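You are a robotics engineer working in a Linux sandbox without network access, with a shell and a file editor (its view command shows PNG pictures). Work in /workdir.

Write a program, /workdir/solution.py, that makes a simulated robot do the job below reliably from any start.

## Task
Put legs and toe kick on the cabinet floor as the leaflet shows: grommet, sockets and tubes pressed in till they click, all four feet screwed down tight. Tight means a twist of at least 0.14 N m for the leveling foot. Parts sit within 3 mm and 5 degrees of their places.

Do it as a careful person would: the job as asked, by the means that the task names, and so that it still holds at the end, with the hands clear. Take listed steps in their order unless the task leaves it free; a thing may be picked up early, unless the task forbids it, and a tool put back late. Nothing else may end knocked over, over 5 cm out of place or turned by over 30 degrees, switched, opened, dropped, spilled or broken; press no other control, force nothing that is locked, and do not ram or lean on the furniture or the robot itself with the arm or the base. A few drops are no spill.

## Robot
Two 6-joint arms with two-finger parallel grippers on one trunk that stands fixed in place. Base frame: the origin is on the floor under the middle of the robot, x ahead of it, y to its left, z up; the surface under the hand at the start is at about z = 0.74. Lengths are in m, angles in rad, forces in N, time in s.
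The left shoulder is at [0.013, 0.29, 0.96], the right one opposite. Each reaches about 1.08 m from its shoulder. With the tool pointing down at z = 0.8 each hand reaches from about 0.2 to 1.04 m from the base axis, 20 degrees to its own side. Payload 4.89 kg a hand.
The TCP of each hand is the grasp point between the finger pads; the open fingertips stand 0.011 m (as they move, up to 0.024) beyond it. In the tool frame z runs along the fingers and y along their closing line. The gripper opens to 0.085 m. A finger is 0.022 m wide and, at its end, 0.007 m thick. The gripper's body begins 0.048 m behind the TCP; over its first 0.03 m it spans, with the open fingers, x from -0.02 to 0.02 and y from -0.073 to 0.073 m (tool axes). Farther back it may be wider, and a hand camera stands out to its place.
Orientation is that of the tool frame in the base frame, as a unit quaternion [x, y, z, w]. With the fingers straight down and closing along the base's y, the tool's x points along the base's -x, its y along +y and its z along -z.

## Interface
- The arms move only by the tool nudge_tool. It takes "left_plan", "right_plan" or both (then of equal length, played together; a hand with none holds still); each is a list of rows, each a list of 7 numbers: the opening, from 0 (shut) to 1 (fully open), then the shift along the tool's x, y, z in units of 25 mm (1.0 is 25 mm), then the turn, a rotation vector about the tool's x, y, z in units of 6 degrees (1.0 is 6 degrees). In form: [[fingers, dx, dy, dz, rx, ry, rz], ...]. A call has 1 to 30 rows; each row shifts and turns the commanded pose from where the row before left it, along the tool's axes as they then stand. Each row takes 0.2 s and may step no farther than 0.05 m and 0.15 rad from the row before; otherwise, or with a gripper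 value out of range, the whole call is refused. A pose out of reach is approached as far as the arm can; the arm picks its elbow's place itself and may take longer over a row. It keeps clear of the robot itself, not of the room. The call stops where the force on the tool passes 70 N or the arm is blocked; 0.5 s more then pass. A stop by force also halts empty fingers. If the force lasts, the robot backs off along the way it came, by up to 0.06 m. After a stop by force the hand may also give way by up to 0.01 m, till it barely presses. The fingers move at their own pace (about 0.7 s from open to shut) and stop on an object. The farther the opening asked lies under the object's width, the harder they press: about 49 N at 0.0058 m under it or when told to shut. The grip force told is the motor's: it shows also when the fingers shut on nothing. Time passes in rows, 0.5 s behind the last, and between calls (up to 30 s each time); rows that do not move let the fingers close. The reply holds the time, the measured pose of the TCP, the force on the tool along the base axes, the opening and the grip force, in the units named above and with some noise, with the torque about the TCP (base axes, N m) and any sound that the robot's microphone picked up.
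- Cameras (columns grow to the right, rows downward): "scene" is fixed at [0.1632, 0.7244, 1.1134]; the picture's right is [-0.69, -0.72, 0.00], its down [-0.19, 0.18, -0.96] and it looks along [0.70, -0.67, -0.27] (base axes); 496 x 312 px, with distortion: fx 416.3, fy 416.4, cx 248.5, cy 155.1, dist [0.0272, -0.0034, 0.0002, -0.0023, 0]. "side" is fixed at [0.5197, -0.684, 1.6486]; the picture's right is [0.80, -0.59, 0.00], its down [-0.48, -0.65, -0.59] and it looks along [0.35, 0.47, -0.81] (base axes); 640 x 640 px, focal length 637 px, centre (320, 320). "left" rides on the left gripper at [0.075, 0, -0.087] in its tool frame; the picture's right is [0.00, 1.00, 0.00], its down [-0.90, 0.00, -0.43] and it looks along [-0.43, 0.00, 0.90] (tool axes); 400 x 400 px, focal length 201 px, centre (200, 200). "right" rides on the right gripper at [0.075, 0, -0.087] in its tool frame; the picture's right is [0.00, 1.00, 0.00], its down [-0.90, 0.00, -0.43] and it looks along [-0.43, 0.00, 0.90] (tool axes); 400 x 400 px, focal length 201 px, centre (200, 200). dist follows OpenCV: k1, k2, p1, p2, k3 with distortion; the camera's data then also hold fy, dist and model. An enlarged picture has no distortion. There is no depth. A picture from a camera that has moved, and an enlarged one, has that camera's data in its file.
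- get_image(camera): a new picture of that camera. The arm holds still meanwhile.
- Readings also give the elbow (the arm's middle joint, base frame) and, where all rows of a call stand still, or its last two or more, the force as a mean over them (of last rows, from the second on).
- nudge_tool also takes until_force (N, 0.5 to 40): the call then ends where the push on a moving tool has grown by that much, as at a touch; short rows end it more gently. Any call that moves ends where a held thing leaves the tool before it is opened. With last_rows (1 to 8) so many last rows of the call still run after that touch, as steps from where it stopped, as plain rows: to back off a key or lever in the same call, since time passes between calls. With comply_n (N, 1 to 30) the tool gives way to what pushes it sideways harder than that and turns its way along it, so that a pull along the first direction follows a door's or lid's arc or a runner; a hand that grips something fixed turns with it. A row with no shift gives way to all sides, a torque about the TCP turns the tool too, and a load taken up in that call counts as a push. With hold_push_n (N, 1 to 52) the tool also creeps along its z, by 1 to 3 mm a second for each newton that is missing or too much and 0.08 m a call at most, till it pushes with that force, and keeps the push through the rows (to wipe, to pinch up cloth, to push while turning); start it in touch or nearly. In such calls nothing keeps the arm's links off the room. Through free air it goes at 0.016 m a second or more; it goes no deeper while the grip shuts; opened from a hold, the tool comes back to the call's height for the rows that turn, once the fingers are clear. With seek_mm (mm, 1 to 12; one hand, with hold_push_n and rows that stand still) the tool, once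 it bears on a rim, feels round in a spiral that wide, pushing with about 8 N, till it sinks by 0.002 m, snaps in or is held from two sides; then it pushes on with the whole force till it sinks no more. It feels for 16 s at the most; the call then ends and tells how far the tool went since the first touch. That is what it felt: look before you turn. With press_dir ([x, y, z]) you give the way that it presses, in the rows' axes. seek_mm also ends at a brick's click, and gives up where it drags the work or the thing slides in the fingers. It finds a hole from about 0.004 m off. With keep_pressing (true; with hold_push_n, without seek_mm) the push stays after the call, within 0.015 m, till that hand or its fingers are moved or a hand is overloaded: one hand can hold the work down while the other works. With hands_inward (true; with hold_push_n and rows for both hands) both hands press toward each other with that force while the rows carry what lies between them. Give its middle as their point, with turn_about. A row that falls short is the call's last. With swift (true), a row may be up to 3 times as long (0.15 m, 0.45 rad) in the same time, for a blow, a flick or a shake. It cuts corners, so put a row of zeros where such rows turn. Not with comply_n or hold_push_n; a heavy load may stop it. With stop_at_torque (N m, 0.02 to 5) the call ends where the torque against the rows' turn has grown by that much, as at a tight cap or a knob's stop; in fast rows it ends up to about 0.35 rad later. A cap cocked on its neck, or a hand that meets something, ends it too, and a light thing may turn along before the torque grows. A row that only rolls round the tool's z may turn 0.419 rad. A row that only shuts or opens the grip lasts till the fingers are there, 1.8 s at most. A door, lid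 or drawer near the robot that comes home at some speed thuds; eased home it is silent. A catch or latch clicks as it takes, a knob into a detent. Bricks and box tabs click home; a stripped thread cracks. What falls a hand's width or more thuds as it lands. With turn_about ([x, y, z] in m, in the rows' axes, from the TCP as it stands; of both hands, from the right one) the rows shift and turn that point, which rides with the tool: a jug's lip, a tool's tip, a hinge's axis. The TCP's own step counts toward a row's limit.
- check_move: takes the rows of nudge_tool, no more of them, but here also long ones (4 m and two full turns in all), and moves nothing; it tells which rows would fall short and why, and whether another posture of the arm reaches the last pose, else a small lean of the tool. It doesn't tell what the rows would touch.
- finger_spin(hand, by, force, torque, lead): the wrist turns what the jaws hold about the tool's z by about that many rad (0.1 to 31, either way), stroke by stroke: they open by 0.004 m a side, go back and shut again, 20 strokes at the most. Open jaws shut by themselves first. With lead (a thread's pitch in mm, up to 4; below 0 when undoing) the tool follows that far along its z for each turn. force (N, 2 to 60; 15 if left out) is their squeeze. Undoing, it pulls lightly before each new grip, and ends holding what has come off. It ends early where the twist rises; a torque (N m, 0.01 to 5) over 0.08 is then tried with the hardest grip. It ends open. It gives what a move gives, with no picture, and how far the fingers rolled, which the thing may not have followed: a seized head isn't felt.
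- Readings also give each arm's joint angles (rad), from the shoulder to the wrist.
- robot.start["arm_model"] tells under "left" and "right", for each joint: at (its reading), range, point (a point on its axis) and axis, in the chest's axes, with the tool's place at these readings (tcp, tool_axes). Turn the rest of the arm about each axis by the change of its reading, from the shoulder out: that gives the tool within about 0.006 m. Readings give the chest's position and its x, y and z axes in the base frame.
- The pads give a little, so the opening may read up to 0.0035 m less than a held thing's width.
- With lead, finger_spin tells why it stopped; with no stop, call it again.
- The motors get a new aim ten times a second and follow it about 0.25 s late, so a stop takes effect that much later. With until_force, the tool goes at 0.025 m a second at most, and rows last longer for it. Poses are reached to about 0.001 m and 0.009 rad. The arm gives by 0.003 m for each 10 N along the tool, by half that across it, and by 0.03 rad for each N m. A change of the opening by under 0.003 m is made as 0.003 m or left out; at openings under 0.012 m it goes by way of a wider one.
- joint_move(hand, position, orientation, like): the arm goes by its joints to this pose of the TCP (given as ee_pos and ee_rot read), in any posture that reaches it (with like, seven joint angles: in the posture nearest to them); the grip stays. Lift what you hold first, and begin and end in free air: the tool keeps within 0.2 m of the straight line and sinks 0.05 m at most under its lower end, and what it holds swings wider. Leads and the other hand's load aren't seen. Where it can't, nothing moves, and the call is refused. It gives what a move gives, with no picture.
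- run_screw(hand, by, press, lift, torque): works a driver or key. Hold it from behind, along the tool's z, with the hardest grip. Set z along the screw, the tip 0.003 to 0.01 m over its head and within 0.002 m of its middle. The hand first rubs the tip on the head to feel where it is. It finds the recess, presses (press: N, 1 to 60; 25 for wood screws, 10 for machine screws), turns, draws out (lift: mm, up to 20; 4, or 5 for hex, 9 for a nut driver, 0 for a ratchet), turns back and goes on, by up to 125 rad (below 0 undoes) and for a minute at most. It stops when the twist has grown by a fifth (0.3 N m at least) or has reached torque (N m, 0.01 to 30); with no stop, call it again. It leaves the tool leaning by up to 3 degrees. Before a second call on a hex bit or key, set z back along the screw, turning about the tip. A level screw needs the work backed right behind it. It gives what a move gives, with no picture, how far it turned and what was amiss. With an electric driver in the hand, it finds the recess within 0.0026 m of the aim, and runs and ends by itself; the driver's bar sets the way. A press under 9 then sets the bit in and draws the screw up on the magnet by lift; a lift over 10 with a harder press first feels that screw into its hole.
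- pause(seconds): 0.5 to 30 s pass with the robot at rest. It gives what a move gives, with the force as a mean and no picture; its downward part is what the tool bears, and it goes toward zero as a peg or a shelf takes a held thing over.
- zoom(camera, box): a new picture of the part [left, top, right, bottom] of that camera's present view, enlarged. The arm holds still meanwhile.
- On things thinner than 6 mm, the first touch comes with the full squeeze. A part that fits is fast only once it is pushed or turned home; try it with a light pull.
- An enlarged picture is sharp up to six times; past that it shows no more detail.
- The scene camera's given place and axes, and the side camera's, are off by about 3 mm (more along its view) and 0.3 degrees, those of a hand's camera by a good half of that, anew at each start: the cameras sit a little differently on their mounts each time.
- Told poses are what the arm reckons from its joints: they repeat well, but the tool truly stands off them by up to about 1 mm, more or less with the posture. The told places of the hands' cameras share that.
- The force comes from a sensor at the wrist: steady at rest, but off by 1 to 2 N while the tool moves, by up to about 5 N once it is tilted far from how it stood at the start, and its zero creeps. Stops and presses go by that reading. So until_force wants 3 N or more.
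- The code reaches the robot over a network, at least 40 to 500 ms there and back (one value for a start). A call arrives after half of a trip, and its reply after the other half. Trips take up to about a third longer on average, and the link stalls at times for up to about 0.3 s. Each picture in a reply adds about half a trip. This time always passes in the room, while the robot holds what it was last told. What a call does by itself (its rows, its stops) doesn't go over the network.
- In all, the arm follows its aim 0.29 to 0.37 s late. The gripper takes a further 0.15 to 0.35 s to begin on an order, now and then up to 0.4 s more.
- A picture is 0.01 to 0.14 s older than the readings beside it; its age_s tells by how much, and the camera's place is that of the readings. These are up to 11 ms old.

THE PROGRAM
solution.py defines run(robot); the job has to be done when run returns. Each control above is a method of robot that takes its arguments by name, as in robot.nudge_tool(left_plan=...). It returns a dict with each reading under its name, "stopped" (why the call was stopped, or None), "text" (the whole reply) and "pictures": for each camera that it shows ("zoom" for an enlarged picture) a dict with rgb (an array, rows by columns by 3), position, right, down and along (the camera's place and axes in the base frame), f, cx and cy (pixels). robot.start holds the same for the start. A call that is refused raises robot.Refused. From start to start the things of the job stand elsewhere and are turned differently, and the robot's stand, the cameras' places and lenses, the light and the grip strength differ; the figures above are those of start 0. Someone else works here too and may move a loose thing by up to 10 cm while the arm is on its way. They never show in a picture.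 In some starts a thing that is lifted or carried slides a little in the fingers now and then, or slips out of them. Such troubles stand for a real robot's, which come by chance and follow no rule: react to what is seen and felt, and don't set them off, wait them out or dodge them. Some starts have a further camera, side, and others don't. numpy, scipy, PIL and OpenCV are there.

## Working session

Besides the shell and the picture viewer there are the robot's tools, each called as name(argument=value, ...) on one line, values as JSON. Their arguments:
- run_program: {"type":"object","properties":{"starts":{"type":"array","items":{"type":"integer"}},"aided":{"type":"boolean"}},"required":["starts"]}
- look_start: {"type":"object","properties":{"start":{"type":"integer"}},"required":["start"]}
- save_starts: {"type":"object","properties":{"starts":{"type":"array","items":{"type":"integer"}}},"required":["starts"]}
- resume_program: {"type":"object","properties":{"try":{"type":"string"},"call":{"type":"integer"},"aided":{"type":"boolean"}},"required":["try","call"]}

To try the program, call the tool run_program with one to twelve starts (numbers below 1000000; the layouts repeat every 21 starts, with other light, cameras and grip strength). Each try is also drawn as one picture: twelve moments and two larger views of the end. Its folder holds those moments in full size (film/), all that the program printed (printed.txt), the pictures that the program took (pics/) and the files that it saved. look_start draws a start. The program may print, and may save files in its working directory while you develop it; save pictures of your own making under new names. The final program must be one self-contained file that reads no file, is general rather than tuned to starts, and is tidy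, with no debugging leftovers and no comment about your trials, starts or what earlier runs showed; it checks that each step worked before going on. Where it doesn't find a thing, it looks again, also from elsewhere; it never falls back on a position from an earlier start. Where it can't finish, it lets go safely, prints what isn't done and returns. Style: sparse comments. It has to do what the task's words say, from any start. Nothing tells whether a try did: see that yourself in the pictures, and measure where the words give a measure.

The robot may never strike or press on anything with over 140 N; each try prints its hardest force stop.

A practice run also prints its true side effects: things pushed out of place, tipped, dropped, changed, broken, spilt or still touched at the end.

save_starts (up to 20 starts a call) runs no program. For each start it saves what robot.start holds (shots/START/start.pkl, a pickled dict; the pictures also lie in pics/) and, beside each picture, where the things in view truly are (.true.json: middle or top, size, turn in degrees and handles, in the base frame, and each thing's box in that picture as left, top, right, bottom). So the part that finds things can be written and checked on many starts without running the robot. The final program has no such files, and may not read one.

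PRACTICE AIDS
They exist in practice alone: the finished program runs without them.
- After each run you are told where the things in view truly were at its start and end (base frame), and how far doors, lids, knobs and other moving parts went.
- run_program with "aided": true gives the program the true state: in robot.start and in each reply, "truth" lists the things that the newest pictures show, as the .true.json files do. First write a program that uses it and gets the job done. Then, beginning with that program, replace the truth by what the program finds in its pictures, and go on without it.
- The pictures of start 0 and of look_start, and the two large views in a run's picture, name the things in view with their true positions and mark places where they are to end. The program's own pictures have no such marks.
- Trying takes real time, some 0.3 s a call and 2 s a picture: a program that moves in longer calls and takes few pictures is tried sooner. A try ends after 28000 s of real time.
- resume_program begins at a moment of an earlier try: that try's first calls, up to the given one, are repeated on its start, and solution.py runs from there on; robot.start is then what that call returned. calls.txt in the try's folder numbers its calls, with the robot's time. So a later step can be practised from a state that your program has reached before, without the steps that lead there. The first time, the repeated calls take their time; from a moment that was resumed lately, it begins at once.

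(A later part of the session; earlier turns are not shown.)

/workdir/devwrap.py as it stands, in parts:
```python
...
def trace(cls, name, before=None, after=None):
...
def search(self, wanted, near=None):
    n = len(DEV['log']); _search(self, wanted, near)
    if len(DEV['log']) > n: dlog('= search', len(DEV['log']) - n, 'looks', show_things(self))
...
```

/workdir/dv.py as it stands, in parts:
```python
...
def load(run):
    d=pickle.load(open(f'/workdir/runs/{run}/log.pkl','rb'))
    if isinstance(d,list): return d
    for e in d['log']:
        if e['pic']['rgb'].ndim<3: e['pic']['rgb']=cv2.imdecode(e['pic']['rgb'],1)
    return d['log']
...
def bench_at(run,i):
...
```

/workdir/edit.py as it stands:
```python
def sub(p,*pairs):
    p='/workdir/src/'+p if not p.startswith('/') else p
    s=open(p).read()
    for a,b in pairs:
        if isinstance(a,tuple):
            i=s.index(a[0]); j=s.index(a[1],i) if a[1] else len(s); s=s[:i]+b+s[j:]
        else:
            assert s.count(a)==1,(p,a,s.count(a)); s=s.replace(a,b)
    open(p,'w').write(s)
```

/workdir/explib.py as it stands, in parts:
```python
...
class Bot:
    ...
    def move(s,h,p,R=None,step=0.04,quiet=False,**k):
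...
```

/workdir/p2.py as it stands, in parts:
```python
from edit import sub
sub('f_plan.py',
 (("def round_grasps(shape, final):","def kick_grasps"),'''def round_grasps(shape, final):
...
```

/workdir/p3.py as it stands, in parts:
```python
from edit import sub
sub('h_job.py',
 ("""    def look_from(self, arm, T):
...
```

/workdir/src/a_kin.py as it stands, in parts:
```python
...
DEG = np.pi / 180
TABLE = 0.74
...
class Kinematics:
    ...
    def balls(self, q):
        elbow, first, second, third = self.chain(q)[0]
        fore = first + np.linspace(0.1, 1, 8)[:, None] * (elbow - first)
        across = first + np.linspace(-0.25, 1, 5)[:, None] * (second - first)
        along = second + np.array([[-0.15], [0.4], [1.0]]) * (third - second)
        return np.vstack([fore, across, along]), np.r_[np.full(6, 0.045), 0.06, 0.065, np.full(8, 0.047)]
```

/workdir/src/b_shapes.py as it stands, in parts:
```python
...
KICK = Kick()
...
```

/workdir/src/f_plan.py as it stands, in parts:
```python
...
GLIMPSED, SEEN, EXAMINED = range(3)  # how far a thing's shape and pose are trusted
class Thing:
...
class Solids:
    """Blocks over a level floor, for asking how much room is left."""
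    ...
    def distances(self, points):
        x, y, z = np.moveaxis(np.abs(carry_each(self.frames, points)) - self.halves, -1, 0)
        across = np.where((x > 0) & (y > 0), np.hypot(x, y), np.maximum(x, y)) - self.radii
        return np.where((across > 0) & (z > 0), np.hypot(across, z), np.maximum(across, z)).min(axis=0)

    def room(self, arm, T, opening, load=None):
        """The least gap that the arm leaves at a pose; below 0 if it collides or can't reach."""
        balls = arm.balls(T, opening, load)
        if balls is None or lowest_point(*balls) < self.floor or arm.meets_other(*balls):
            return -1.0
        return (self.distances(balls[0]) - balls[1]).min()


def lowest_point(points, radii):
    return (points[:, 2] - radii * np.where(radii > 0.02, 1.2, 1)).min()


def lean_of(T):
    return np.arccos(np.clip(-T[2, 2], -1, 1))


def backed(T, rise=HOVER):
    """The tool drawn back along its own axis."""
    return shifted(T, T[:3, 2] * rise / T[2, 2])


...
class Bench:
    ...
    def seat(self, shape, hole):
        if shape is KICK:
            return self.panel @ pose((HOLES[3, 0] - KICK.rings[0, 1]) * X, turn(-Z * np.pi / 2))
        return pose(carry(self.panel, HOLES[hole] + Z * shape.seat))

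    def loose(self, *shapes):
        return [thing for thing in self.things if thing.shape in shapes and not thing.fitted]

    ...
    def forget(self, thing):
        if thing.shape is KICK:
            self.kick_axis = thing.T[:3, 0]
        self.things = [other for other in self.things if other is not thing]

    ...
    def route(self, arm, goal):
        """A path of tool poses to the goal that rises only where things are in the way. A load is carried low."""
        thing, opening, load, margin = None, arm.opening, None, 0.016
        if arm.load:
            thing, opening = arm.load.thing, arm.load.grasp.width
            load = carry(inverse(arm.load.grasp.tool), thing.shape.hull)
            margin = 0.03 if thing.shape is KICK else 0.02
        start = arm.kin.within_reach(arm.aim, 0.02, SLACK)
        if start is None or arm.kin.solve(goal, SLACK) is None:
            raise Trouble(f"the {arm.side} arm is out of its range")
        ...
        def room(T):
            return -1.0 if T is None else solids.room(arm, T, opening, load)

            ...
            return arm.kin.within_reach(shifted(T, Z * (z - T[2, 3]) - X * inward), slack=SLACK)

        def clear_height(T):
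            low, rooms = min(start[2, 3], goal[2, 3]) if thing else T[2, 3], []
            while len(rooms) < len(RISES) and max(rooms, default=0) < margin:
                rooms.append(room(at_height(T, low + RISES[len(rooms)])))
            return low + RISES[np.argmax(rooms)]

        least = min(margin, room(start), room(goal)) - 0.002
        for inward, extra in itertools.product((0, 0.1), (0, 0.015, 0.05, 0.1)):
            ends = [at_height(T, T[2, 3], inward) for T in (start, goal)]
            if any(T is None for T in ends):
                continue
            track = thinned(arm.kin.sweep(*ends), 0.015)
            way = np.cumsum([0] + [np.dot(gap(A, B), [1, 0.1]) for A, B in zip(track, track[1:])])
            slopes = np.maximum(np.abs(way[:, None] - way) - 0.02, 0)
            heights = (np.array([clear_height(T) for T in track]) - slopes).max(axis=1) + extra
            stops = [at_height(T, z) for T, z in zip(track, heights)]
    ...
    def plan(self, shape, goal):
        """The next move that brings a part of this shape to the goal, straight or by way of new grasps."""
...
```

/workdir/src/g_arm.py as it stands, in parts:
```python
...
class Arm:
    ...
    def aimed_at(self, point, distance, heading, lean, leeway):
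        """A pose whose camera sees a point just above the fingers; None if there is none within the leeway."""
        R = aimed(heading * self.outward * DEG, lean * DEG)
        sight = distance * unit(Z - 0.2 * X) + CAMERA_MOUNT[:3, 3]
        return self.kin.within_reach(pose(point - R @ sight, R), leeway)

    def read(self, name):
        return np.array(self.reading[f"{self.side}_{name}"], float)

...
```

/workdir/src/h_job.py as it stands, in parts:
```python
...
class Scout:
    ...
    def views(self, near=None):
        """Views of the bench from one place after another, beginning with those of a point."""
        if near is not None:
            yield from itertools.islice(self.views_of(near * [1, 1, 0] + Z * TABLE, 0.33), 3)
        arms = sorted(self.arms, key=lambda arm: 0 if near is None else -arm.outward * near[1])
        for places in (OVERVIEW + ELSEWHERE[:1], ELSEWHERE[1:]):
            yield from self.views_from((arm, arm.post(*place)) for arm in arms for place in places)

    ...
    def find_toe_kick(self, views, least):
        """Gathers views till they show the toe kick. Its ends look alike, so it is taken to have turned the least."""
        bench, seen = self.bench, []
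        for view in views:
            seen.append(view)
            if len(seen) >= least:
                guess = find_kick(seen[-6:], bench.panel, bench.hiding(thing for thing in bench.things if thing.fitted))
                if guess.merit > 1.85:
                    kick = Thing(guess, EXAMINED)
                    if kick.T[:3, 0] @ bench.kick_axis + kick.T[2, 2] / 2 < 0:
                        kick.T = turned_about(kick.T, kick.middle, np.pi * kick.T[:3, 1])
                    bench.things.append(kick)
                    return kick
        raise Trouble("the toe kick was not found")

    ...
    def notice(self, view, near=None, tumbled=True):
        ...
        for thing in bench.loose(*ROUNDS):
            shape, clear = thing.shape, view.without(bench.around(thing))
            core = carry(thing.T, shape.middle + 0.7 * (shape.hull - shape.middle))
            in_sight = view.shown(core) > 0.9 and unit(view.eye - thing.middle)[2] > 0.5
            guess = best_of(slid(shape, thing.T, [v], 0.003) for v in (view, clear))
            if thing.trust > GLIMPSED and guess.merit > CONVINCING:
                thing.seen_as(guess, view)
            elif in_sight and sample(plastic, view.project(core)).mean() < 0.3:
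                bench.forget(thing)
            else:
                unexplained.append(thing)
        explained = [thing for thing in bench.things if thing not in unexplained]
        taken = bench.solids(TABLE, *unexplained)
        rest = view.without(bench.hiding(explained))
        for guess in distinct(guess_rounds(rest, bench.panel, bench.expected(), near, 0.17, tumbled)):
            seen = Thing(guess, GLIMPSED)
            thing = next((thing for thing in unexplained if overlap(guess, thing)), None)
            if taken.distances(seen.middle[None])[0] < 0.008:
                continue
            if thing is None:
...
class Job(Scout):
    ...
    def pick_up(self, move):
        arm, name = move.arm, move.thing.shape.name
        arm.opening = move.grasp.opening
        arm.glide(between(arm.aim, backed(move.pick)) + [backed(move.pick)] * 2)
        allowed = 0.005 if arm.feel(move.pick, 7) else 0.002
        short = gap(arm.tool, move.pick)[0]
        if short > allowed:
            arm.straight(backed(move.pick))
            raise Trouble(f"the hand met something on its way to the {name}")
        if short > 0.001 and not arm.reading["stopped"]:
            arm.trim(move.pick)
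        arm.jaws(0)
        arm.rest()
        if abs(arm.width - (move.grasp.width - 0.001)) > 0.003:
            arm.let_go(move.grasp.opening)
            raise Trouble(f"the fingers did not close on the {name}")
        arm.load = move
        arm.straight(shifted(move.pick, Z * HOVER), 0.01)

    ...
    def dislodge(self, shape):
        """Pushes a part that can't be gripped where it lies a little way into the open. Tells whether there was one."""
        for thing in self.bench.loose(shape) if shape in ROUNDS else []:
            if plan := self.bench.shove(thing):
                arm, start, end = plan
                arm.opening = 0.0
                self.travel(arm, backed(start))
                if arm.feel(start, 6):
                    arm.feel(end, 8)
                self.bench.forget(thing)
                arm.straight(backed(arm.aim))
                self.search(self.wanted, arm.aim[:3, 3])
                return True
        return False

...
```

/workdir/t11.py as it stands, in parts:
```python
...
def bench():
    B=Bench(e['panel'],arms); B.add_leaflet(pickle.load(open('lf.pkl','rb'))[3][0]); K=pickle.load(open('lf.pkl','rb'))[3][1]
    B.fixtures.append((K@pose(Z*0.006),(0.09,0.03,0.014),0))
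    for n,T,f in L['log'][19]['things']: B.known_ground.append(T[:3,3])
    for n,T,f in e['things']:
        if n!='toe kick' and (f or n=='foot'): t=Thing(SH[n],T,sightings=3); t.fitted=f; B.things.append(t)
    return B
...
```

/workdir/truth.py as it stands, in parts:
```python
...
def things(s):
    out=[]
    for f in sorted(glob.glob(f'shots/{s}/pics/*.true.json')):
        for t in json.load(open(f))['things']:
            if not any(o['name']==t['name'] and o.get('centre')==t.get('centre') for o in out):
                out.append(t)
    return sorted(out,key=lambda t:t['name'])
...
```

```bash
cd /workdir && grep -A11 "PICK_UP" runs/015_start19/trace.txt | head -26 | cut -c1-170;  grep -h -A7 "PICK_UP" runs/01[345]_start*/trace.txt | grep "o=0 " | awk '{for(i=1;i<=NF;i++) if($i=="w") print $(i+1)}' | sort | awk '{printf "%.3f\n",$1}' | uniq -c | tr '\n' ';' | tr -s ' '
```

```text
[ 170.3 #74] PICK_UP 
[ 173.5 #75]   . r 3 o=70  [0.6759, -0.514, 0.8251] F [-0.4, -0.1, 0.7] M [0.03, -0.07, -0.01] w 0.0698 0.1  
[ 176.7 #76]   . r 11 o=70 {'until_force': 7} [0.6766, -0.5137, 0.7749] F [0.0, 0.2, 0.5] M [-0.01, -0.01, -0.01] w 0.0706 0.0  
[ 179.0 #77]   . r 1 o=0  [0.6765, -0.5136, 0.775] F [0.0, 0.1, 0.5] M [0.02, 0.01, -0.01] w 0.046 40.6  
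[ 182.1 #79]   . r 1 o=70  [0.6765, -0.5136, 0.775] F [-0.6, 0.2, 0.6] M [0.0, -0.09, 0.0] w 0.0706 0.0  
[ 184.0 #80]   . r 5 o=70  [0.6762, -0.5133, 0.8248] F [-0.3, 0.3, -0.5] M [-0.02, -0.04, -0.03] w 0.0706 0.1  
[ 184.0 #80]   !! Trouble the fingers did not close on the grommet
[ 184.0 #80] BACK_OFF 
[ 186.2 #81]   . r 4 o=70 {'until_force': 15} [0.6759, -0.5134, 0.8556] F [-0.2, 0.0, -0.2] M [0.03, -0.04, -0.02] w 0.0706 0.0  
[ 186.2 #81] PLAN 
[ 186.2 #81] = plan right grommet at [ 0.676 -0.514  0.751] tr1 cost 1.4 lean 10>10 open 0.07 gc 0.0 to [ 0.8347 -0.0505  0.7464] final=True
[ 186.2 #81] EXAMINE grommet [ 0.6764 -0.5138  0.751 ] est 0 m2.48 tr1 TRUE  d=[ 0.6 -0.2  0. ] yaw=137.0 tilt=0
--
[ 226.8 #94] PICK_UP 
[ 230.2 #95]   . r 3 o=70  [0.6651, -0.5098, 0.8266] F [0.0, 0.2, 0.3] M [0.01, 0.02, 0.0] w 0.0706 0.0  
[ 233.3 #96]   . r 11 o=70 {'until_force': 7} [0.673, -0.5124, 0.7767] F [-0.4, -0.2, -0.3] M [0.04, -0.06, 0.01] w 0.0706 0.1  
[ 235.6 #97]   . r 1 o=0  [0.6731, -0.5124, 0.7766] F [-0.3, -0.2, -0.3] M [0.05, -0.03, 0.01] w 0.046 40.7  
[ 238.7 #99]   . r 1 o=70  [0.6731, -0.5124, 0.7767] F [-0.3, 0.1, -0.1] M [0.01, -0.02, 0.01] w 0.0706 0.0  
[ 240.7 #100]   . r 5 o=70  [0.6647, -0.5092, 0.8268] F [-0.8, 0.1, -0.2] M [-0.01, -0.11, -0.02] w 0.0706 0.0  
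[ 240.7 #100]   !! Trouble the fingers did not close on the grommet
[ 240.7 #100] BACK_OFF 
[ 242.8 #101]   . r 4 o=70 {'until_force': 15} [0.6596, -0.5076, 0.8564] F [-0.5, -0.2, -0.4] M [0.05, -0.07, -0.01] w 0.0706 0.0  
[ 242.8 #101] PLAN 
[ 242.8 #101] = plan right grommet at [ 0.676 -0.514  0.751] tr1 cost 1.9 lean 10>10 open 0.07 gc 0.0 to [ 0.8347 -0.0505  0.7464] final=True
[ 242.8 #101] EXAMINE grommet [ 0.6763 -0.5135  0.751 ] est 0 m2.39 tr1 TRUE  d=[ 0.7 -0.5  0. ] yaw=137.0 tilt=0
--
 111 0.000; 106 0.016; 5 0.025; 8 0.026; 15 0.027; 172 0.029; 417 0.030; 10 0.038; 38 0.039; 116 0.040; 165 0.041; 239 0.042; 86 0.043; 1 0.044; 41 0.046; 7 0.047; 30 0.048; 48 0.049; 35 0.050; 1 0.051; 184 0.052; 195 0.053; 121 0.054;
```

```bash
cd /workdir && cat > t26.py <<'E'
import glob,re,collections,sys
import numpy as np
S=collections.defaultdict(list)
for f in sorted(sum([glob.glob(f'runs/{r}_start*/trace.txt') for r in sys.argv[1:]],[])):
    name=None; st=None
    for l in open(f):
        m=re.search(r'= (?:plan|clearing) (left|right) (\w+).*lean (\d+).*open ([\d.]+) gc ([\d.]+)',l)
        if m: name=(m.group(2),round(float(m.group(4))*1000)-(10 if float(m.group(5)) in (1.2,1.7,2.2,2.7,4.2) else 20))
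        if 'PICK_UP' in l: st='pick'
        if 'SCREW' in l: st='screw'
        if 'DONE' in l: st=None
        m=re.search(r' 1 o=(0|48|49) .* w ([\d.]+) ([\d.]+)',l)
        if m and st and float(m.group(2))>0.005:
            S[(st,)+(name if st=='pick' else ())].append((float(m.group(2))*1000,float(m.group(3)),f[5:-10]))
            if st=='pick': st=None
for k in sorted(S):
    v=sorted(S[k]); print(k,len(v),np.percentile([x[0] for x in v],[0,5,50,95,100]).round(1),'F',np.percentile([x[1] for x in v],[0,50,100]).round(),v[:1],v[-1:])
E
python3 t26.py 010 011 012 013 014 015
```

```text
Traceback (most recent call last):
  File "/workdir/t26.py", line 14, in <module>
    S[(st,)+(name if st=='pick' else ())].append((float(m.group(2))*1000,float(m.group(3)),f[5:-10]))
      ~~~~~^^~~~~~~~~~~~~~~~~~~~~~~~~~~~
TypeError: can only concatenate tuple (not "NoneType") to tuple
```

```bash
cd /workdir && sed -i "s/name=None; st=None/name=('?',0); st=None/" t26.py && python3 t26.py 012 013 014 015
```

```text
('pick', '?', 0) 78 [15.9 28.9 40.4 49.8 52.3] F [38. 42. 46.] [(15.9, 46.2, '012_start7')] [(52.3, 41.4, '012_start1')]
('pick', 'foot', 40) 20 [37.9 38.1 39.2 40.  40. ] F [38. 41. 50.] [(37.900000000000006, 41.6, '014_start1')] [(40.0, 48.8, '014_start0')]
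('pick', 'foot', 54) 165 [51.8 52.  52.9 53.7 54.4] F [38. 42. 51.] [(51.8, 39.7, '015_start14')] [(54.4, 46.4, '013_start12')]
('pick', 'grommet', 39) 1 [38.9 38.9 38.9 38.9 38.9] F [43. 43. 43.] [(38.9, 42.9, '015_start2')] [(38.9, 42.9, '015_start2')]
('pick', 'grommet', 50) 61 [46.  46.  48.4 50.  50.1] F [38. 42. 51.] [(46.0, 40.1, '015_start19')] [(50.1, 45.5, '015_start7')]
('pick', 'socket', 42) 201 [39.9 40.  41.6 52.5 54. ] F [38. 42. 51.] [(39.9, 40.6, '014_start3')] [(54.0, 47.6, '013_start18')]
('pick', 'socket', 54) 3 [53.6 53.6 54.  54.1 54.1] F [40. 42. 42.] [(53.6, 42.2, '015_start11')] [(54.1, 41.8, '013_start8')]
('pick', 'toe', 16) 43 [15.8 15.8 16.  16.1 16.1] F [39. 42. 51.] [(15.8, 39.7, '013_start14')] [(16.1, 43.1, '015_start2')]
('pick', 'toe', 43) 23 [42.8 42.8 42.8 42.8 42.9] F [38. 39. 50.] [(42.8, 37.8, '015_start10')] [(42.9, 42.0, '015_start6')]
('pick', 'tube', 26) 4 [26.1 26.2 26.8 27.  27. ] F [40. 41. 42.] [(26.1, 40.5, '015_start19')] [(27.0, 41.9, '015_start6')]
('pick', 'tube', 28) 3 [24.5 24.6 25.6 46.1 48.4] F [ 0. 42. 47.] [(24.5, 42.1, '013_start8')] [(48.4, 0.2, '013_start12')]
('pick', 'tube', 30) 195 [26.9 28.9 29.9 30.  30.1] F [38. 42. 51.] [(26.9, 46.9, '013_start16')] [(30.099999999999998, 42.6, '015_start11')]
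('screw',) 1955 [52.  52.  53.2 53.7 53.7] F [16. 19. 31.] [(52.0, 15.7, '015_start5')] [(53.699999999999996, 28.3, '015_start8')]
```

```bash
cd /workdir && python3 - <<'E'
from edit import sub
sub('h_job.py',("if abs(arm.width - (move.grasp.width - 0.001)) > 0.003:","if not -0.006 < arm.width - move.grasp.width < 0.0025:"))
E
awk '/#41[2-9]\]|#4[2-9][0-9]\]/' runs/015_start10/trace.txt | grep -v "LOOK\| PLAN\|o=85" | head -42 | cut -c1-200
```

```text
[ 847.8 #412]   . l 12 o=0  [0.7844, 0.0549, 0.9588] F [-0.1, 0.1, 0.4] M [-0.04, 0.0, 0.02] w 0.0 27.3  forced drop
[ 847.8 #412]   !! Lost the toe kick slipped out of the fingers
[ 850.4 #413] BACK_OFF 
[ 850.4 #413] FIND_TOE_KICK 
[ 853.0 #414]   . l 10 o=0  [0.7949, 0.0549, 0.9767] F [-0.6, -0.1, 0.7] M [-0.01, -0.1, 0.0] w 0.0 27.6  
[ 869.4 #423] = find_toe_kick toe kick [0.7502 0.0951 0.7751] est 99 m2.33 tr2 TRUE  d=[-0.1  0.1  0.2] yaw=32.0 tilt=97
[ 869.4 #423] = search 3 looks 
[ 869.4 #423] = plan right toe kick at [0.75  0.095 0.775] tr2 cost 4.2 lean 45>54 open 0.063 gc 0.5 to [ 0.74   -0.4614  0.74  ] final=False
[ 869.4 #423] CONFIRM 
[ 888.9 #425]   . r 20 o=50  [0.6816, -0.0226, 0.8648] F [0.3, 0.2, 0.3] M [-0.08, 0.0, 0.01] w 0.0501 0.0  
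[ 891.5 #428] = confirm ok toe kick [0.7505 0.0942 0.7751] est 99 m2.33 tr2 TRUE  d=[-0.4  1.   0.2] yaw=32.0 tilt=97
[ 891.5 #428] PICK_UP 
[ 893.1 #429]   . r 3 o=63  [0.6822, -0.0235, 0.8647] F [0.4, 0.5, 0.2] M [-0.11, 0.03, 0.03] w 0.0627 0.2  
[ 896.7 #430]   . r 15 o=63 {'until_force': 7} [0.6573, 0.0205, 0.8153] F [0.4, 0.5, 0.3] M [-0.1, 0.03, 0.03] w 0.0627 0.0  
[ 897.6 #431]   . r 1 o=63  [0.6588, 0.0201, 0.8142] F [1.1, 0.5, 0.3] M [-0.09, 0.09, 0.09] w 0.0627 0.0  
[ 899.4 #432]   . r 1 o=0  [0.6588, 0.0202, 0.8141] F [1.0, 0.4, 0.5] M [-0.08, 0.12, 0.07] w 0.0428 38.1  
[ 902.3 #434]   . r 6 o=0  [0.6575, 0.0201, 0.8652] F [0.7, 0.8, -2.8] M [-0.33, 0.33, 0.06] w 0.0428 38.0  
[ 902.3 #434] PUT_DOWN 
[ 909.3 #435]   . r 30 o=0  [0.6841, -0.4849, 0.8543] F [0.5, -0.5, -1.4] M [-0.16, 0.41, 0.08] w 0.0428 38.6  
[ 911.2 #436]   . r 6 o=0  [0.6411, -0.5374, 0.8339] F [1.1, -0.6, -1.3] M [-0.09, 0.49, 0.05] w 0.0428 38.0  
[ 912.2 #437]   . r 2 o=0  [0.6411, -0.5379, 0.8047] F [0.4, -1.0, -1.3] M [-0.08, 0.41, 0.14] w 0.0428 38.4  
[ 914.1 #438]   . r 6 o=0 {'until_force': 4} [0.6415, -0.5383, 0.7844] F [0.8, -0.8, -1.0] M [-0.03, 0.44, 0.1] w 0.0428 38.6  stopped in row 6 (right hand): the force on the tool changed by as much a
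[ 915.4 #439]   . r 1 o=63  [0.642, -0.5375, 0.7848] F [0.6, -0.8, 1.5] M [0.14, 0.16, 0.1] w 0.0633 0.1  
[ 917.4 #440]   . r 7 o=63  [0.582, -0.5035, 0.8346] F [1.1, -1.3, 1.3] M [0.17, 0.18, 0.11] w 0.0633 0.0  
[ 917.4 #440] = plan right toe kick at [ 0.74  -0.461  0.778] tr1 cost 0.7 lean 0>0 open 0.036 gc 0.0 to [ 0.7309 -0.0997  0.758 ] final=True
[ 917.4 #440] FIND_TOE_KICK 
[ 921.3 #441]   . r 15 o=63  [0.7485, -0.4611, 0.9775] F [0.2, 0.1, 0.9] M [-0.04, 0.02, 0.01] w 0.0633 0.0  
[ 937.3 #450] = find_toe_kick toe kick [ 0.7762 -0.4826  0.7483] est 91 m2.31 tr2 TRUE  d=[-0.7  0.8 -0.3] yaw=60.0 tilt=90
[ 937.3 #450] = search 3 looks 
[ 937.3 #450] = plan right toe kick at [ 0.776 -0.483  0.748] tr2 cost 3.8 lean 37>54 open 0.063 gc 0.5 to [ 0.77   -0.4614  0.74  ] final=False
[ 937.3 #450] CONFIRM 
[ 953.7 #453] = confirm ok toe kick [ 0.7762 -0.4828  0.7483] est 91 m2.31 tr2 TRUE  d=[-0.8  1.  -0.3] yaw=60.0 tilt=90
[ 953.7 #453] PICK_UP 
[ 955.4 #454]   . r 3 o=63  [0.7578, -0.6049, 0.8463] F [0.7, 1.3, 0.8] M [-0.22, 0.01, 0.1] w 0.0633 0.0  
[ 958.7 #455]   . r 13 o=63 {'until_force': 7} [0.7252, -0.586, 0.7967] F [0.9, 0.9, 0.8] M [-0.16, 0.04, 0.07] w 0.0633 0.1  
[ 960.7 #456]   . r 1 o=0  [0.7251, -0.5858, 0.7968] F [0.9, 1.1, 0.8] M [-0.32, 0.08, 0.18] w 0.0428 38.6  
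[ 963.6 #458]   . r 6 o=0  [0.7257, -0.586, 0.8463] F [1.0, 1.1, -2.5] M [-0.48, 0.23, 0.07] w 0.0428 38.0  
[ 963.6 #458] PUT_DOWN 
[ 968.2 #459]   . r 19 o=0  [0.6712, -0.5375, 0.8346] F [0.8, -0.6, -1.4] M [-0.1, 0.46, 0.06] w 0.0428 38.8  
[ 969.2 #460]   . r 2 o=0  [0.671, -0.5374, 0.8039] F [0.6, -0.8, -1.1] M [-0.07, 0.47, 0.11] w 0.0428 38.7  
[ 971.1 #461]   . r 6 o=0 {'until_force': 4} [0.671, -0.5373, 0.7863] F [0.5, -0.5, -0.9] M [-0.01, 0.36, 0.11] w 0.0428 38.6  stopped in row 6 (right hand): the force on the tool changed by as much a
[ 972.3 #462]   . r 1 o=63  [0.6708, -0.5373, 0.7867] F [0.4, -0.6, 1.7] M [0.13, 0.16, 0.1] w 0.0633 0.1  
```

```bash
cd /workdir && for s in 015_start6 015_start8 015_start9 014_start12 014_start13; do grep -m1 -A16 "= plan.*toe kick.*final=False" runs/$s/trace.txt | grep "= plan\|o=0 " | cut -c1-150 | head -1;  grep -m1 -A24 "= plan.*toe kick.*final=False" runs/$s/trace.txt | grep -A5 PUT_DOWN | tail -4 | head -3 | cut -c14-150; done; grep "= plan.*toe kick.*final=False" runs/015_start10/trace.txt | cut -c22-150 | tail -4; grep -B1 -A1 "until_force': 4" runs/015_start10/trace.txt | grep "w 0.04" | cut -c14-140 | tail -4; grep -h "= find_toe_kick" runs/01[2345]*/trace.txt | awk '{print $NF}' | sort | uniq -c | tr '\n' ';' | tr -s ' '
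```

```text
[1186.3 #521] = plan right toe kick at [ 0.716 -0.019  0.767] tr2 cost 4.1 lean 50>45 open 0.063 gc 0.5 to [ 0.7963 -0.2856  0.74  ] final=False
   . r 3 o=0  [0.9117, -0.3333, 0.8338] F [-0.6, -0.6, -2.9] M [-0.06, -0.38, -0.06] w 0.0429 41.5  
   . r 2 o=0  [0.9114, -0.3331, 0.8044] F [-0.5, -0.5, -2.7] M [-0.08, -0.37, -0.04] w 0.0429 41.6  
   . r 6 o=0 {'until_force': 4} [0.9119, -0.3323, 0.7853] F [-0.3, -0.8, -2.0] M [-0.1, -0.3, -0.05] w 0.0429 41.6  stopped in row 6 (rig
[1218.1 #443] = plan right toe kick at [0.706 0.011 0.767] tr2 cost 4.0 lean 58>36 open 0.063 gc 0.5 to [ 0.79  -0.271  0.74 ] final=False
   . r 6 o=0  [0.9065, -0.3158, 0.8368] F [-0.1, 0.1, -2.4] M [-0.19, -0.32, -0.01] w 0.0428 41.2  
   . r 2 o=0  [0.9055, -0.3158, 0.8065] F [-0.4, 0.2, -2.3] M [-0.23, -0.36, -0.02] w 0.0428 41.3  
   . r 6 o=0 {'until_force': 4} [0.9049, -0.3167, 0.7826] F [0.1, 0.0, -2.1] M [-0.14, -0.01, 0.1] w 0.0428 41.4  stopped in row 6 (right
[1135.9 #595] = plan right toe kick at [0.72  0.112 0.767] tr2 cost 4.1 lean 51>45 open 0.063 gc 0.5 to [ 0.7928 -0.2807  0.74  ] final=False
   . r 8 o=0  [0.9082, -0.3272, 0.8346] F [0.5, 0.1, -3.9] M [-0.08, -0.22, 0.09] w 0.0428 39.3  
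   . r 2 o=0  [0.9082, -0.3271, 0.8055] F [0.0, -0.3, -4.3] M [0.01, -0.3, 0.02] w 0.0428 39.5  
   . r 6 o=0 {'until_force': 4} [0.9083, -0.3273, 0.7848] F [-0.6, 0.0, -3.4] M [-0.01, -0.32, -0.04] w 0.0428 39.8  stopped in row 6 (ri
right toe kick at [ 0.799 -0.431  0.748] tr2 cost 3.9 lean 38>54 open 0.063 gc 0.5 to [ 0.77   -0.4614  0.74  ] final=False
right toe kick at [ 0.806 -0.482  0.748] tr2 cost 4.4 lean 1>0 open 0.063 gc 0.5 to [ 0.7812 -0.3989  0.748 ] final=False
right toe kick at [ 0.8   -0.431  0.748] tr1 cost 4.9 lean 36>54 open 0.063 gc 0.5 to [ 0.77   -0.4614  0.74  ] final=False
right toe kick at [ 0.8   -0.43   0.748] tr2 cost 3.9 lean 38>54 open 0.063 gc 0.5 to [ 0.77   -0.4614  0.74  ] final=False
   . r 2 o=0  [0.6711, -0.5375, 0.8043] F [0.7, -0.9, -1.4] M [-0.07, 0.46, 0.08] w 0.0428 38.8  
   . r 6 o=0 {'until_force': 4} [0.6715, -0.5379, 0.7858] F [0.3, -0.5, -0.8] M [0.03, 0.34, 0.09] w 0.0428 38.4  stopped in ro
]   . l 2 o=0  [0.7214, 0.229, 0.7955] F [0.5, -1.0, -0.2] M [0.05, 0.08, 0.13] w 0.04 38.9  
]   . l 6 o=0 {'until_force': 4} [0.7224, 0.229, 0.7754] F [0.5, -1.2, 0.1] M [0.05, -0.01, 0.14] w 0.04 38.6  stopped in row 6
 5 0; 3 1; 1 57; 45 tilt=0; 1 tilt=114; 2 tilt=31; 1 tilt=58; 1 tilt=68; 1 tilt=7; 1 tilt=77; 1 tilt=81; 15 tilt=90; 3 tilt=93; 1 tilt=94; 1 tilt=95; 1 tilt=97;
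```

```bash
cd /workdir && cat > t27.py <<'E'
from dv import *
run='015_start10'; L=load(run); i=next(k for k,e in enumerate(L) if e['n']>=427); B=bench_at(run,i)
m=B.plan(KICK,B.seat(KICK,0)); print(m.arm.side,m.goal[:3,3],m.put[:3].round(3),lean_of(m.put)/DEG)
arm=m.arm; arm.opening=0.063; arm.aim=backed(m.put); k=m.thing; k.T=m.goal
B.things.remove(k); g=arm.aimed_at(k.middle*[1,1,0]+Z*TABLE,0.33,0,0,0.06); path=B.route(arm,g)
S=Solids(k.blocks,0)
for T in [m.put,backed(m.put,0.01),backed(m.put,0.025),arm.aim]+path[:9]:
    p,r=arm.balls(T,0.063); d=S.distances(p)-r; print(T[:3,3],round(lean_of(T)/DEG),round(d.min(),4),d.argmin(),len(d),round(lowest_point(p,r),3))
E
timeout 300 python3 t27.py
```

```text
right [ 0.74   -0.4614  0.74  ] [[-0.509  0.5    0.701  0.641]
 [ 0.294  0.866 -0.405 -0.537]
 [-0.809  0.    -0.588  0.784]] 54.0
[ 0.6412 -0.5372  0.7838] 54 0.0059 18 70 0.747
[ 0.6293 -0.5303  0.7938] 54 0.0105 6 70 0.757
[ 0.6114 -0.5199  0.8088] 54 0.0257 29 70 0.772
[ 0.5816 -0.5027  0.8338] 54 0.0626 12 70 0.797
[ 0.5816 -0.5027  0.8338] 54 0.0626 12 70 0.797
[ 0.5816 -0.5027  0.8338] 54 0.0626 12 70 0.797
[ 0.5816 -0.5027  0.8338] 54 0.0626 12 70 0.797
[ 0.6214 -0.5074  0.8218] 48 0.0251 35 70 0.797
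[ 0.6618 -0.5102  0.8173] 42 0.0121 26 70 0.795
[ 0.6979 -0.5104  0.8177] 35 -0.0087 0 70 0.794
[ 0.728  -0.5073  0.8306] 28 -0.0066 15 70 0.807
[ 0.7493 -0.501   0.8569] 21 0.0194 15 70 0.833
[ 0.7611 -0.4912  0.8925] 14 0.0554 15 70 0.87
```

```bash
cd /workdir && python3 - <<'E'
from edit import sub
sub('f_plan.py',
('''that rises only where things are in the way. A load is carried low."""''','''that rises where things are in the way. A load is carried low."""'''),
("""            low, rooms = min(start[2, 3], goal[2, 3]) if thing else T[2, 3], []
""","""            low, rooms = min(start[2, 3], goal[2, 3]) if thing else max(T[2, 3], cruise), []
"""),
("""        least = min(margin, room(start), room(goal)) - 0.002
""","""        cruise = min(max(start[2, 3], goal[2, 3]), TABLE + 0.17)
        least = min(margin, room(start), room(goal)) - 0.002
"""))
sub('h_job.py',
("""                    kick = Thing(guess, EXAMINED)
""","""                    for stale in bench.loose(KICK):
                        bench.forget(stale)
                    kick = Thing(guess, EXAMINED)
"""),
("""                bench.forget(thing)
                self.search([KICK], thing.middle)
                return None
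""","""                thing.T = before.T
                self.find_toe_kick(self.views(thing.middle), 3)
                return None
"""),
("""                self.bench.forget(thing)
                self.search([KICK], thing.middle)
""","""                self.find_toe_kick(self.views(thing.middle), 3)
"""))
E
python3 drops.py 015 | cut -c1-600; grep -B6 -A3 "#300\]" runs/015_start11/trace.txt | head -12 | cut -c1-160; grep "= plan" runs/015_start11/trace.txt | awk '/#29[0-9]\]|#28[0-9]\]/' | tail -1 | cut -c1-200
```

```text
grommet 8>9/180 8>1/0 9>1/0 9>6/0 10>0/40 10>2/33
socket 7>0/2 8>3/0 8>6/48 8>7/105 9>0/0 9>0/0 9>3/0 9>3/1 9>2/0 9>2/1 9>4/0 9>0/0 9>3/0 9>3/0 9>0/0 R9>2/48 9>4/0 R9>9/180
tube 8>3/90 8>3/90 8>4/90 8>2/90 8>1/90 9>2/90 9>9/90 11>11/90 11>4/90 11>14/90 13>5/90 13>??(015_start11#300 0.89,-0.09)
foot 8>5/76 8>2/180 8>0/0 8>7/180 8>15/76 8>9/76 8>9/180 8>1/0 8>8/180 8>7/180 8>9/180 9>8/180 9>0/0 9>4/180 10>1/0 11>20/180 14>2/0
[ 677.3 #295]   . r 15 o=50 {'until_force': 7} [0.6871, -0.3349, 0.7683] F [0.3, -0.4, 1.4] M [0.02, -0.12, -0.05] w 0.0504 0.1  
[ 678.2 #296]   . r 1 o=50  [0.6864, -0.3354, 0.7665] F [-0.2, 0.0, 1.3] M [-0.01, -0.14, -0.01] w 0.0504 0.0  
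[ 679.8 #297]   . r 1 o=0  [0.6865, -0.3354, 0.7665] F [-0.1, -0.4, 1.4] M [0.02, -0.14, -0.04] w 0.0288 41.5  
[ 682.8 #299]   . r 6 o=0  [0.6864, -0.3353, 0.8175] F [0.1, 0.0, 0.9] M [-0.01, -0.09, -0.03] w 0.0288 41.4  
[ 682.8 #299] INSERT 
[ 682.8 #299]   FORCED DROP
[ 688.6 #300]   . r 20 o=0  [0.8897, -0.0918, 0.8676] F [0.9, 0.3, 0.0] M [-0.03, 0.04, -0.05] w 0.0 33.7  forced drop
[ 688.6 #300]   !! Lost the tube slipped out of the fingers
[ 691.2 #301] HEARD thud, thud
[ 691.2 #301] BACK_OFF 
[ 693.4 #302]   . r 5 o=0 {'until_force': 15} [0.8666, -0.0944, 0.8974] F [0.7, -0.1, -0.5] M [-0.02, 0.01, -0.02] w 0.0 33.9  
[ 665.5 #290] = plan right tube at [ 0.675 -0.335  0.755] tr2 cost 1.6 lean 45>45 open 0.05 gc 0.0 to [ 0.8998 -0.0652  0.7628] final=True
```

```bash
cd /workdir && awk '/#(7[6-9]|8[0-9]|9[0-9]|1[0-4][0-9])\]/' runs/015_start9/trace.txt | grep -v "LOOK\| PLAN\|o=85" | awk 'NR<=34 || /HEARD|lower_in|DONE|PRESS/' | head -46 | cut -c9-185; grep -h "= examine foot" runs/015_start14/trace.txt | awk '/#(406|544|656)\]/' | cut -c1-160
```

```text
#76]   . r 1 o=0  [0.8321, 0.0478, 0.7851] F [0.1, -0.2, 4.2] M [-0.03, 0.14, 0.03] w 0.0464 34.7  
#77]   . r 1 o=0  [0.8321, 0.0478, 0.7853] F [0.9, 0.3, 1.1] M [-0.03, 0.08, 0.02] w 0.0464 34.5  
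#78]   . r 1 o=70  [0.8315, 0.0484, 0.785] F [0.7, -0.3, 0.1] M [0.04, 0.09, 0.03] w 0.0704 0.1  
#79]   . r 5 o=70  [0.8235, 0.0447, 0.835] F [0.6, 0.6, -0.6] M [-0.08, 0.08, -0.01] w 0.0704 0.1  
#79]   PRESS_HOME 
#80]     . r 7 o=35  [0.8415, 0.0524, 0.8182] F [-0.3, 0.0, -0.1] M [0.0, -0.05, 0.03] w 0.0352 0.2  
#82]     . r 6 o=35 {'until_force': 5} [0.8414, 0.0518, 0.7931] F [-0.6, 0.6, 2.0] M [-0.1, -0.05, 0.0] w 0.0352 0.1  stopped in row 6 (right hand): the force on the tool change
#83]     . r 3 o=35  [0.8416, 0.0518, 0.793] F [-1.6, -0.1, 8.8] M [-0.14, 0.03, 0.01] w 0.0355 0.0  
#84]     . r 3 o=35  [0.8418, 0.0519, 0.7927] F [-4.3, -1.4, 19.0] M [-0.21, 0.15, 0.01] w 0.036 2.9  
#85]     . r 3 o=35  [0.8414, 0.0522, 0.7915] F [-7.1, -1.9, 24.7] M [-0.05, 0.34, 0.05] w 0.0376 5.0 HEARD snap 
#86]     . r 3 o=35  [0.8415, 0.0522, 0.7922] F [-2.2, -1.5, 9.0] M [0.01, 0.14, 0.04] w 0.0328 1.0  
#87]     . r 1 o=35  [0.8417, 0.0518, 0.7923] F [-1.1, 0.9, 2.7] M [0.04, 0.08, 0.01] w 0.0325 0.0  
#88]     . r 2 o=35  [0.8413, 0.0516, 0.8043] F [-0.4, 0.1, 0.6] M [-0.01, -0.04, 0.0] w 0.0355 0.1  stopped in row 1 (right hand): the held thing left the tool; the commanded p
#88]     !! Trouble the right arm was stopped: stopped in row 1 (right hand): the held thing left the tool; the commanded pose is now the measured one
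#88]   !! Trouble the right arm was stopped: stopped in row 1 (right hand): the held thing left the tool; the commanded pose is now the measured one
#88] BACK_OFF 
#89]   . r 4 o=35 {'until_force': 15} [0.8367, 0.0497, 0.8339] F [0.6, 0.1, 0.4] M [-0.02, 0.09, 0.02] w 0.0355 0.0  
#89] = plan left grommet at [0.835 0.049 0.757] tr1 cost 1.0 lean 0>0 open 0.07 gc 0.0 to [0.8351 0.0493 0.7461] final=True
#89] EXAMINE grommet [0.8351 0.0493 0.7571] est 0 m2.49 tr1 TRUE  d=[-0.1  0.7 -0.1] yaw=-92.0 tilt=0
#90]   . r 24 o=35  [0.5799, -0.4997, 1.0301] F [-0.1, -0.6, -0.5] M [0.09, 0.0, 0.01] w 0.0355 0.1  
#99] = examine grommet [0.8348 0.0498 0.7578] est 0 m2.53 tr2 TRUE  d=[ 0.2  0.2 -0.8] yaw=-92.0 tilt=0
#99] = plan left grommet at [0.835 0.05  0.758] tr2 cost 0.5 lean 0>0 open 0.07 gc 0.0 to [0.8351 0.0493 0.7461] final=True
#99] CONFIRM 
#102] = confirm ok grommet [0.835  0.0499 0.7578] est 0 m2.66 tr2 TRUE  d=[ 0.   0.1 -0.8] yaw=-92.0 tilt=0
#102] PICK_UP 
#103]   . l 3 o=70  [0.8338, 0.0502, 0.8314] F [-0.4, 0.5, 0.4] M [-0.06, -0.06, 0.0] w 0.0704 0.1  
#104]   . l 10 o=70 {'until_force': 7} [0.8348, 0.0498, 0.7819] F [-0.6, -0.1, 0.2] M [0.01, -0.09, 0.02] w 0.0704 0.1  
#105]   . l 1 o=0  [0.8348, 0.0497, 0.7822] F [-0.8, -0.1, 2.6] M [0.04, -0.09, 0.0] w 0.0485 39.3  
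#107]   . l 6 o=0  [0.8351, 0.05, 0.831] F [-0.9, 0.3, -8.7] M [-0.03, -0.21, -0.01] w 0.0485 38.3  
#107] INSERT 
#108]   . l 7 o=0  [0.8357, 0.0494, 0.8173] F [-0.4, -0.5, -8.0] M [0.06, -0.12, 0.01] w 0.0485 38.3  
#108]   LOWER_IN put [0.8351 0.0493 0.781 ]
#109]     . l 2 o=0  [0.8352, 0.049, 0.805] F [-0.4, 0.1, -7.6] M [-0.03, 0.0, -0.01] w 0.0479 37.9  
#110]     . l 1 o=0  [0.8353, 0.0491, 0.8051] F [-0.3, -0.4, -7.7] M [0.04, 0.02, -0.01] w 0.0479 37.6  
#122]   = lower_in False off [-1.1  1.5 13.7]
#137]   = lower_in False off [-0.9  0.9  8.8]
#144]   = lower_in True off [0.9 0.3 2.2]
[ 842.8 #406] = examine foot [0.8621 0.2319 0.758 ] est 180 m1.67 tr2 TRUE  d=[-36.1  74.1   0. ] yaw=-172.0 tilt=0
[1145.2 #544] = examine foot [0.696  0.2907 0.758 ] est 180 m1.79 tr2 TRUE  d=[-65.   26.3   0. ] yaw=-65.0 tilt=0
[1435.2 #656] = examine foot [0.6851 0.2919 0.7647] est 76 m1.41 tr2 TRUE  d=[-54.1  25.1  -6.7] yaw=-65.0 tilt=0
```

```bash
cd /workdir && cat > t28.py <<'E'
import glob,re,collections,sys
import numpy as np
S=collections.defaultdict(list)
for f in sorted(sum([glob.glob(f'runs/{r}_start*/trace.txt') for r in sys.argv[1:]],[])):
    L=open(f).read().split('\n')
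    for i,l in enumerate(L):
        if 'PICK_UP' in l:
            rows=[]
            for m in L[i+1:i+9]:
                if ' . ' not in m: break
                rows.append(m)
            if len(rows)>=4 and 'o=0' in rows[-1] and 'o=0' in rows[-2]:
                F=[float(re.search(r'F \[.*?, .*?, (.*?)\]',r).group(1)) for r in rows]; w=float(re.search(r' w ([\d.]+)',rows[-1]).group(1))
                S['kick' if w<0.02 or 0.0427<w<0.043 and F[0]-F[-1]>2 else 'round'].append((round(F[0]-F[-1],1),round(F[-2]-F[0],1)))
for k,v in S.items(): v=np.array(v); print(k,len(v),np.percentile(v[:,0],[0,5,50,95]),np.sort(v[:,0])[-6:],'preload',np.percentile(v[:,1],[0,50,95,100]))
E
python3 t28.py 013 014 015; grep -h "held thing left" runs/01[2345]*/trace.txt | grep " \. " | sed 's/.* \([lr]\) \([0-9]*\) \(o=[0-9]*\).* w \([0-9.]*\).*/\3 \4/' | sort | uniq -c | head
```

```text
round 603 [-1.   0.   0.7  1.5] [1.9 1.9 1.9 2.  2.1 9.1] preload [-1.2   0.2   2.19  6.  ]
kick 62 [0.3   2.505 3.4   4.195] [4.1 4.1 4.2 4.6 4.6 4.8] preload [-1.2    0.3    2.385  3.9  ]
      8 o=0 0.0
      1 o=0 0.0253
      1 o=0 0.0288
      1 o=31 0.0269
      1 o=31 0.0284
      1 o=31 0.0304
      1 o=31 0.0308
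      1 o=31 0.0312
      1 o=31 0.0313
      2 o=31 0.0315
```

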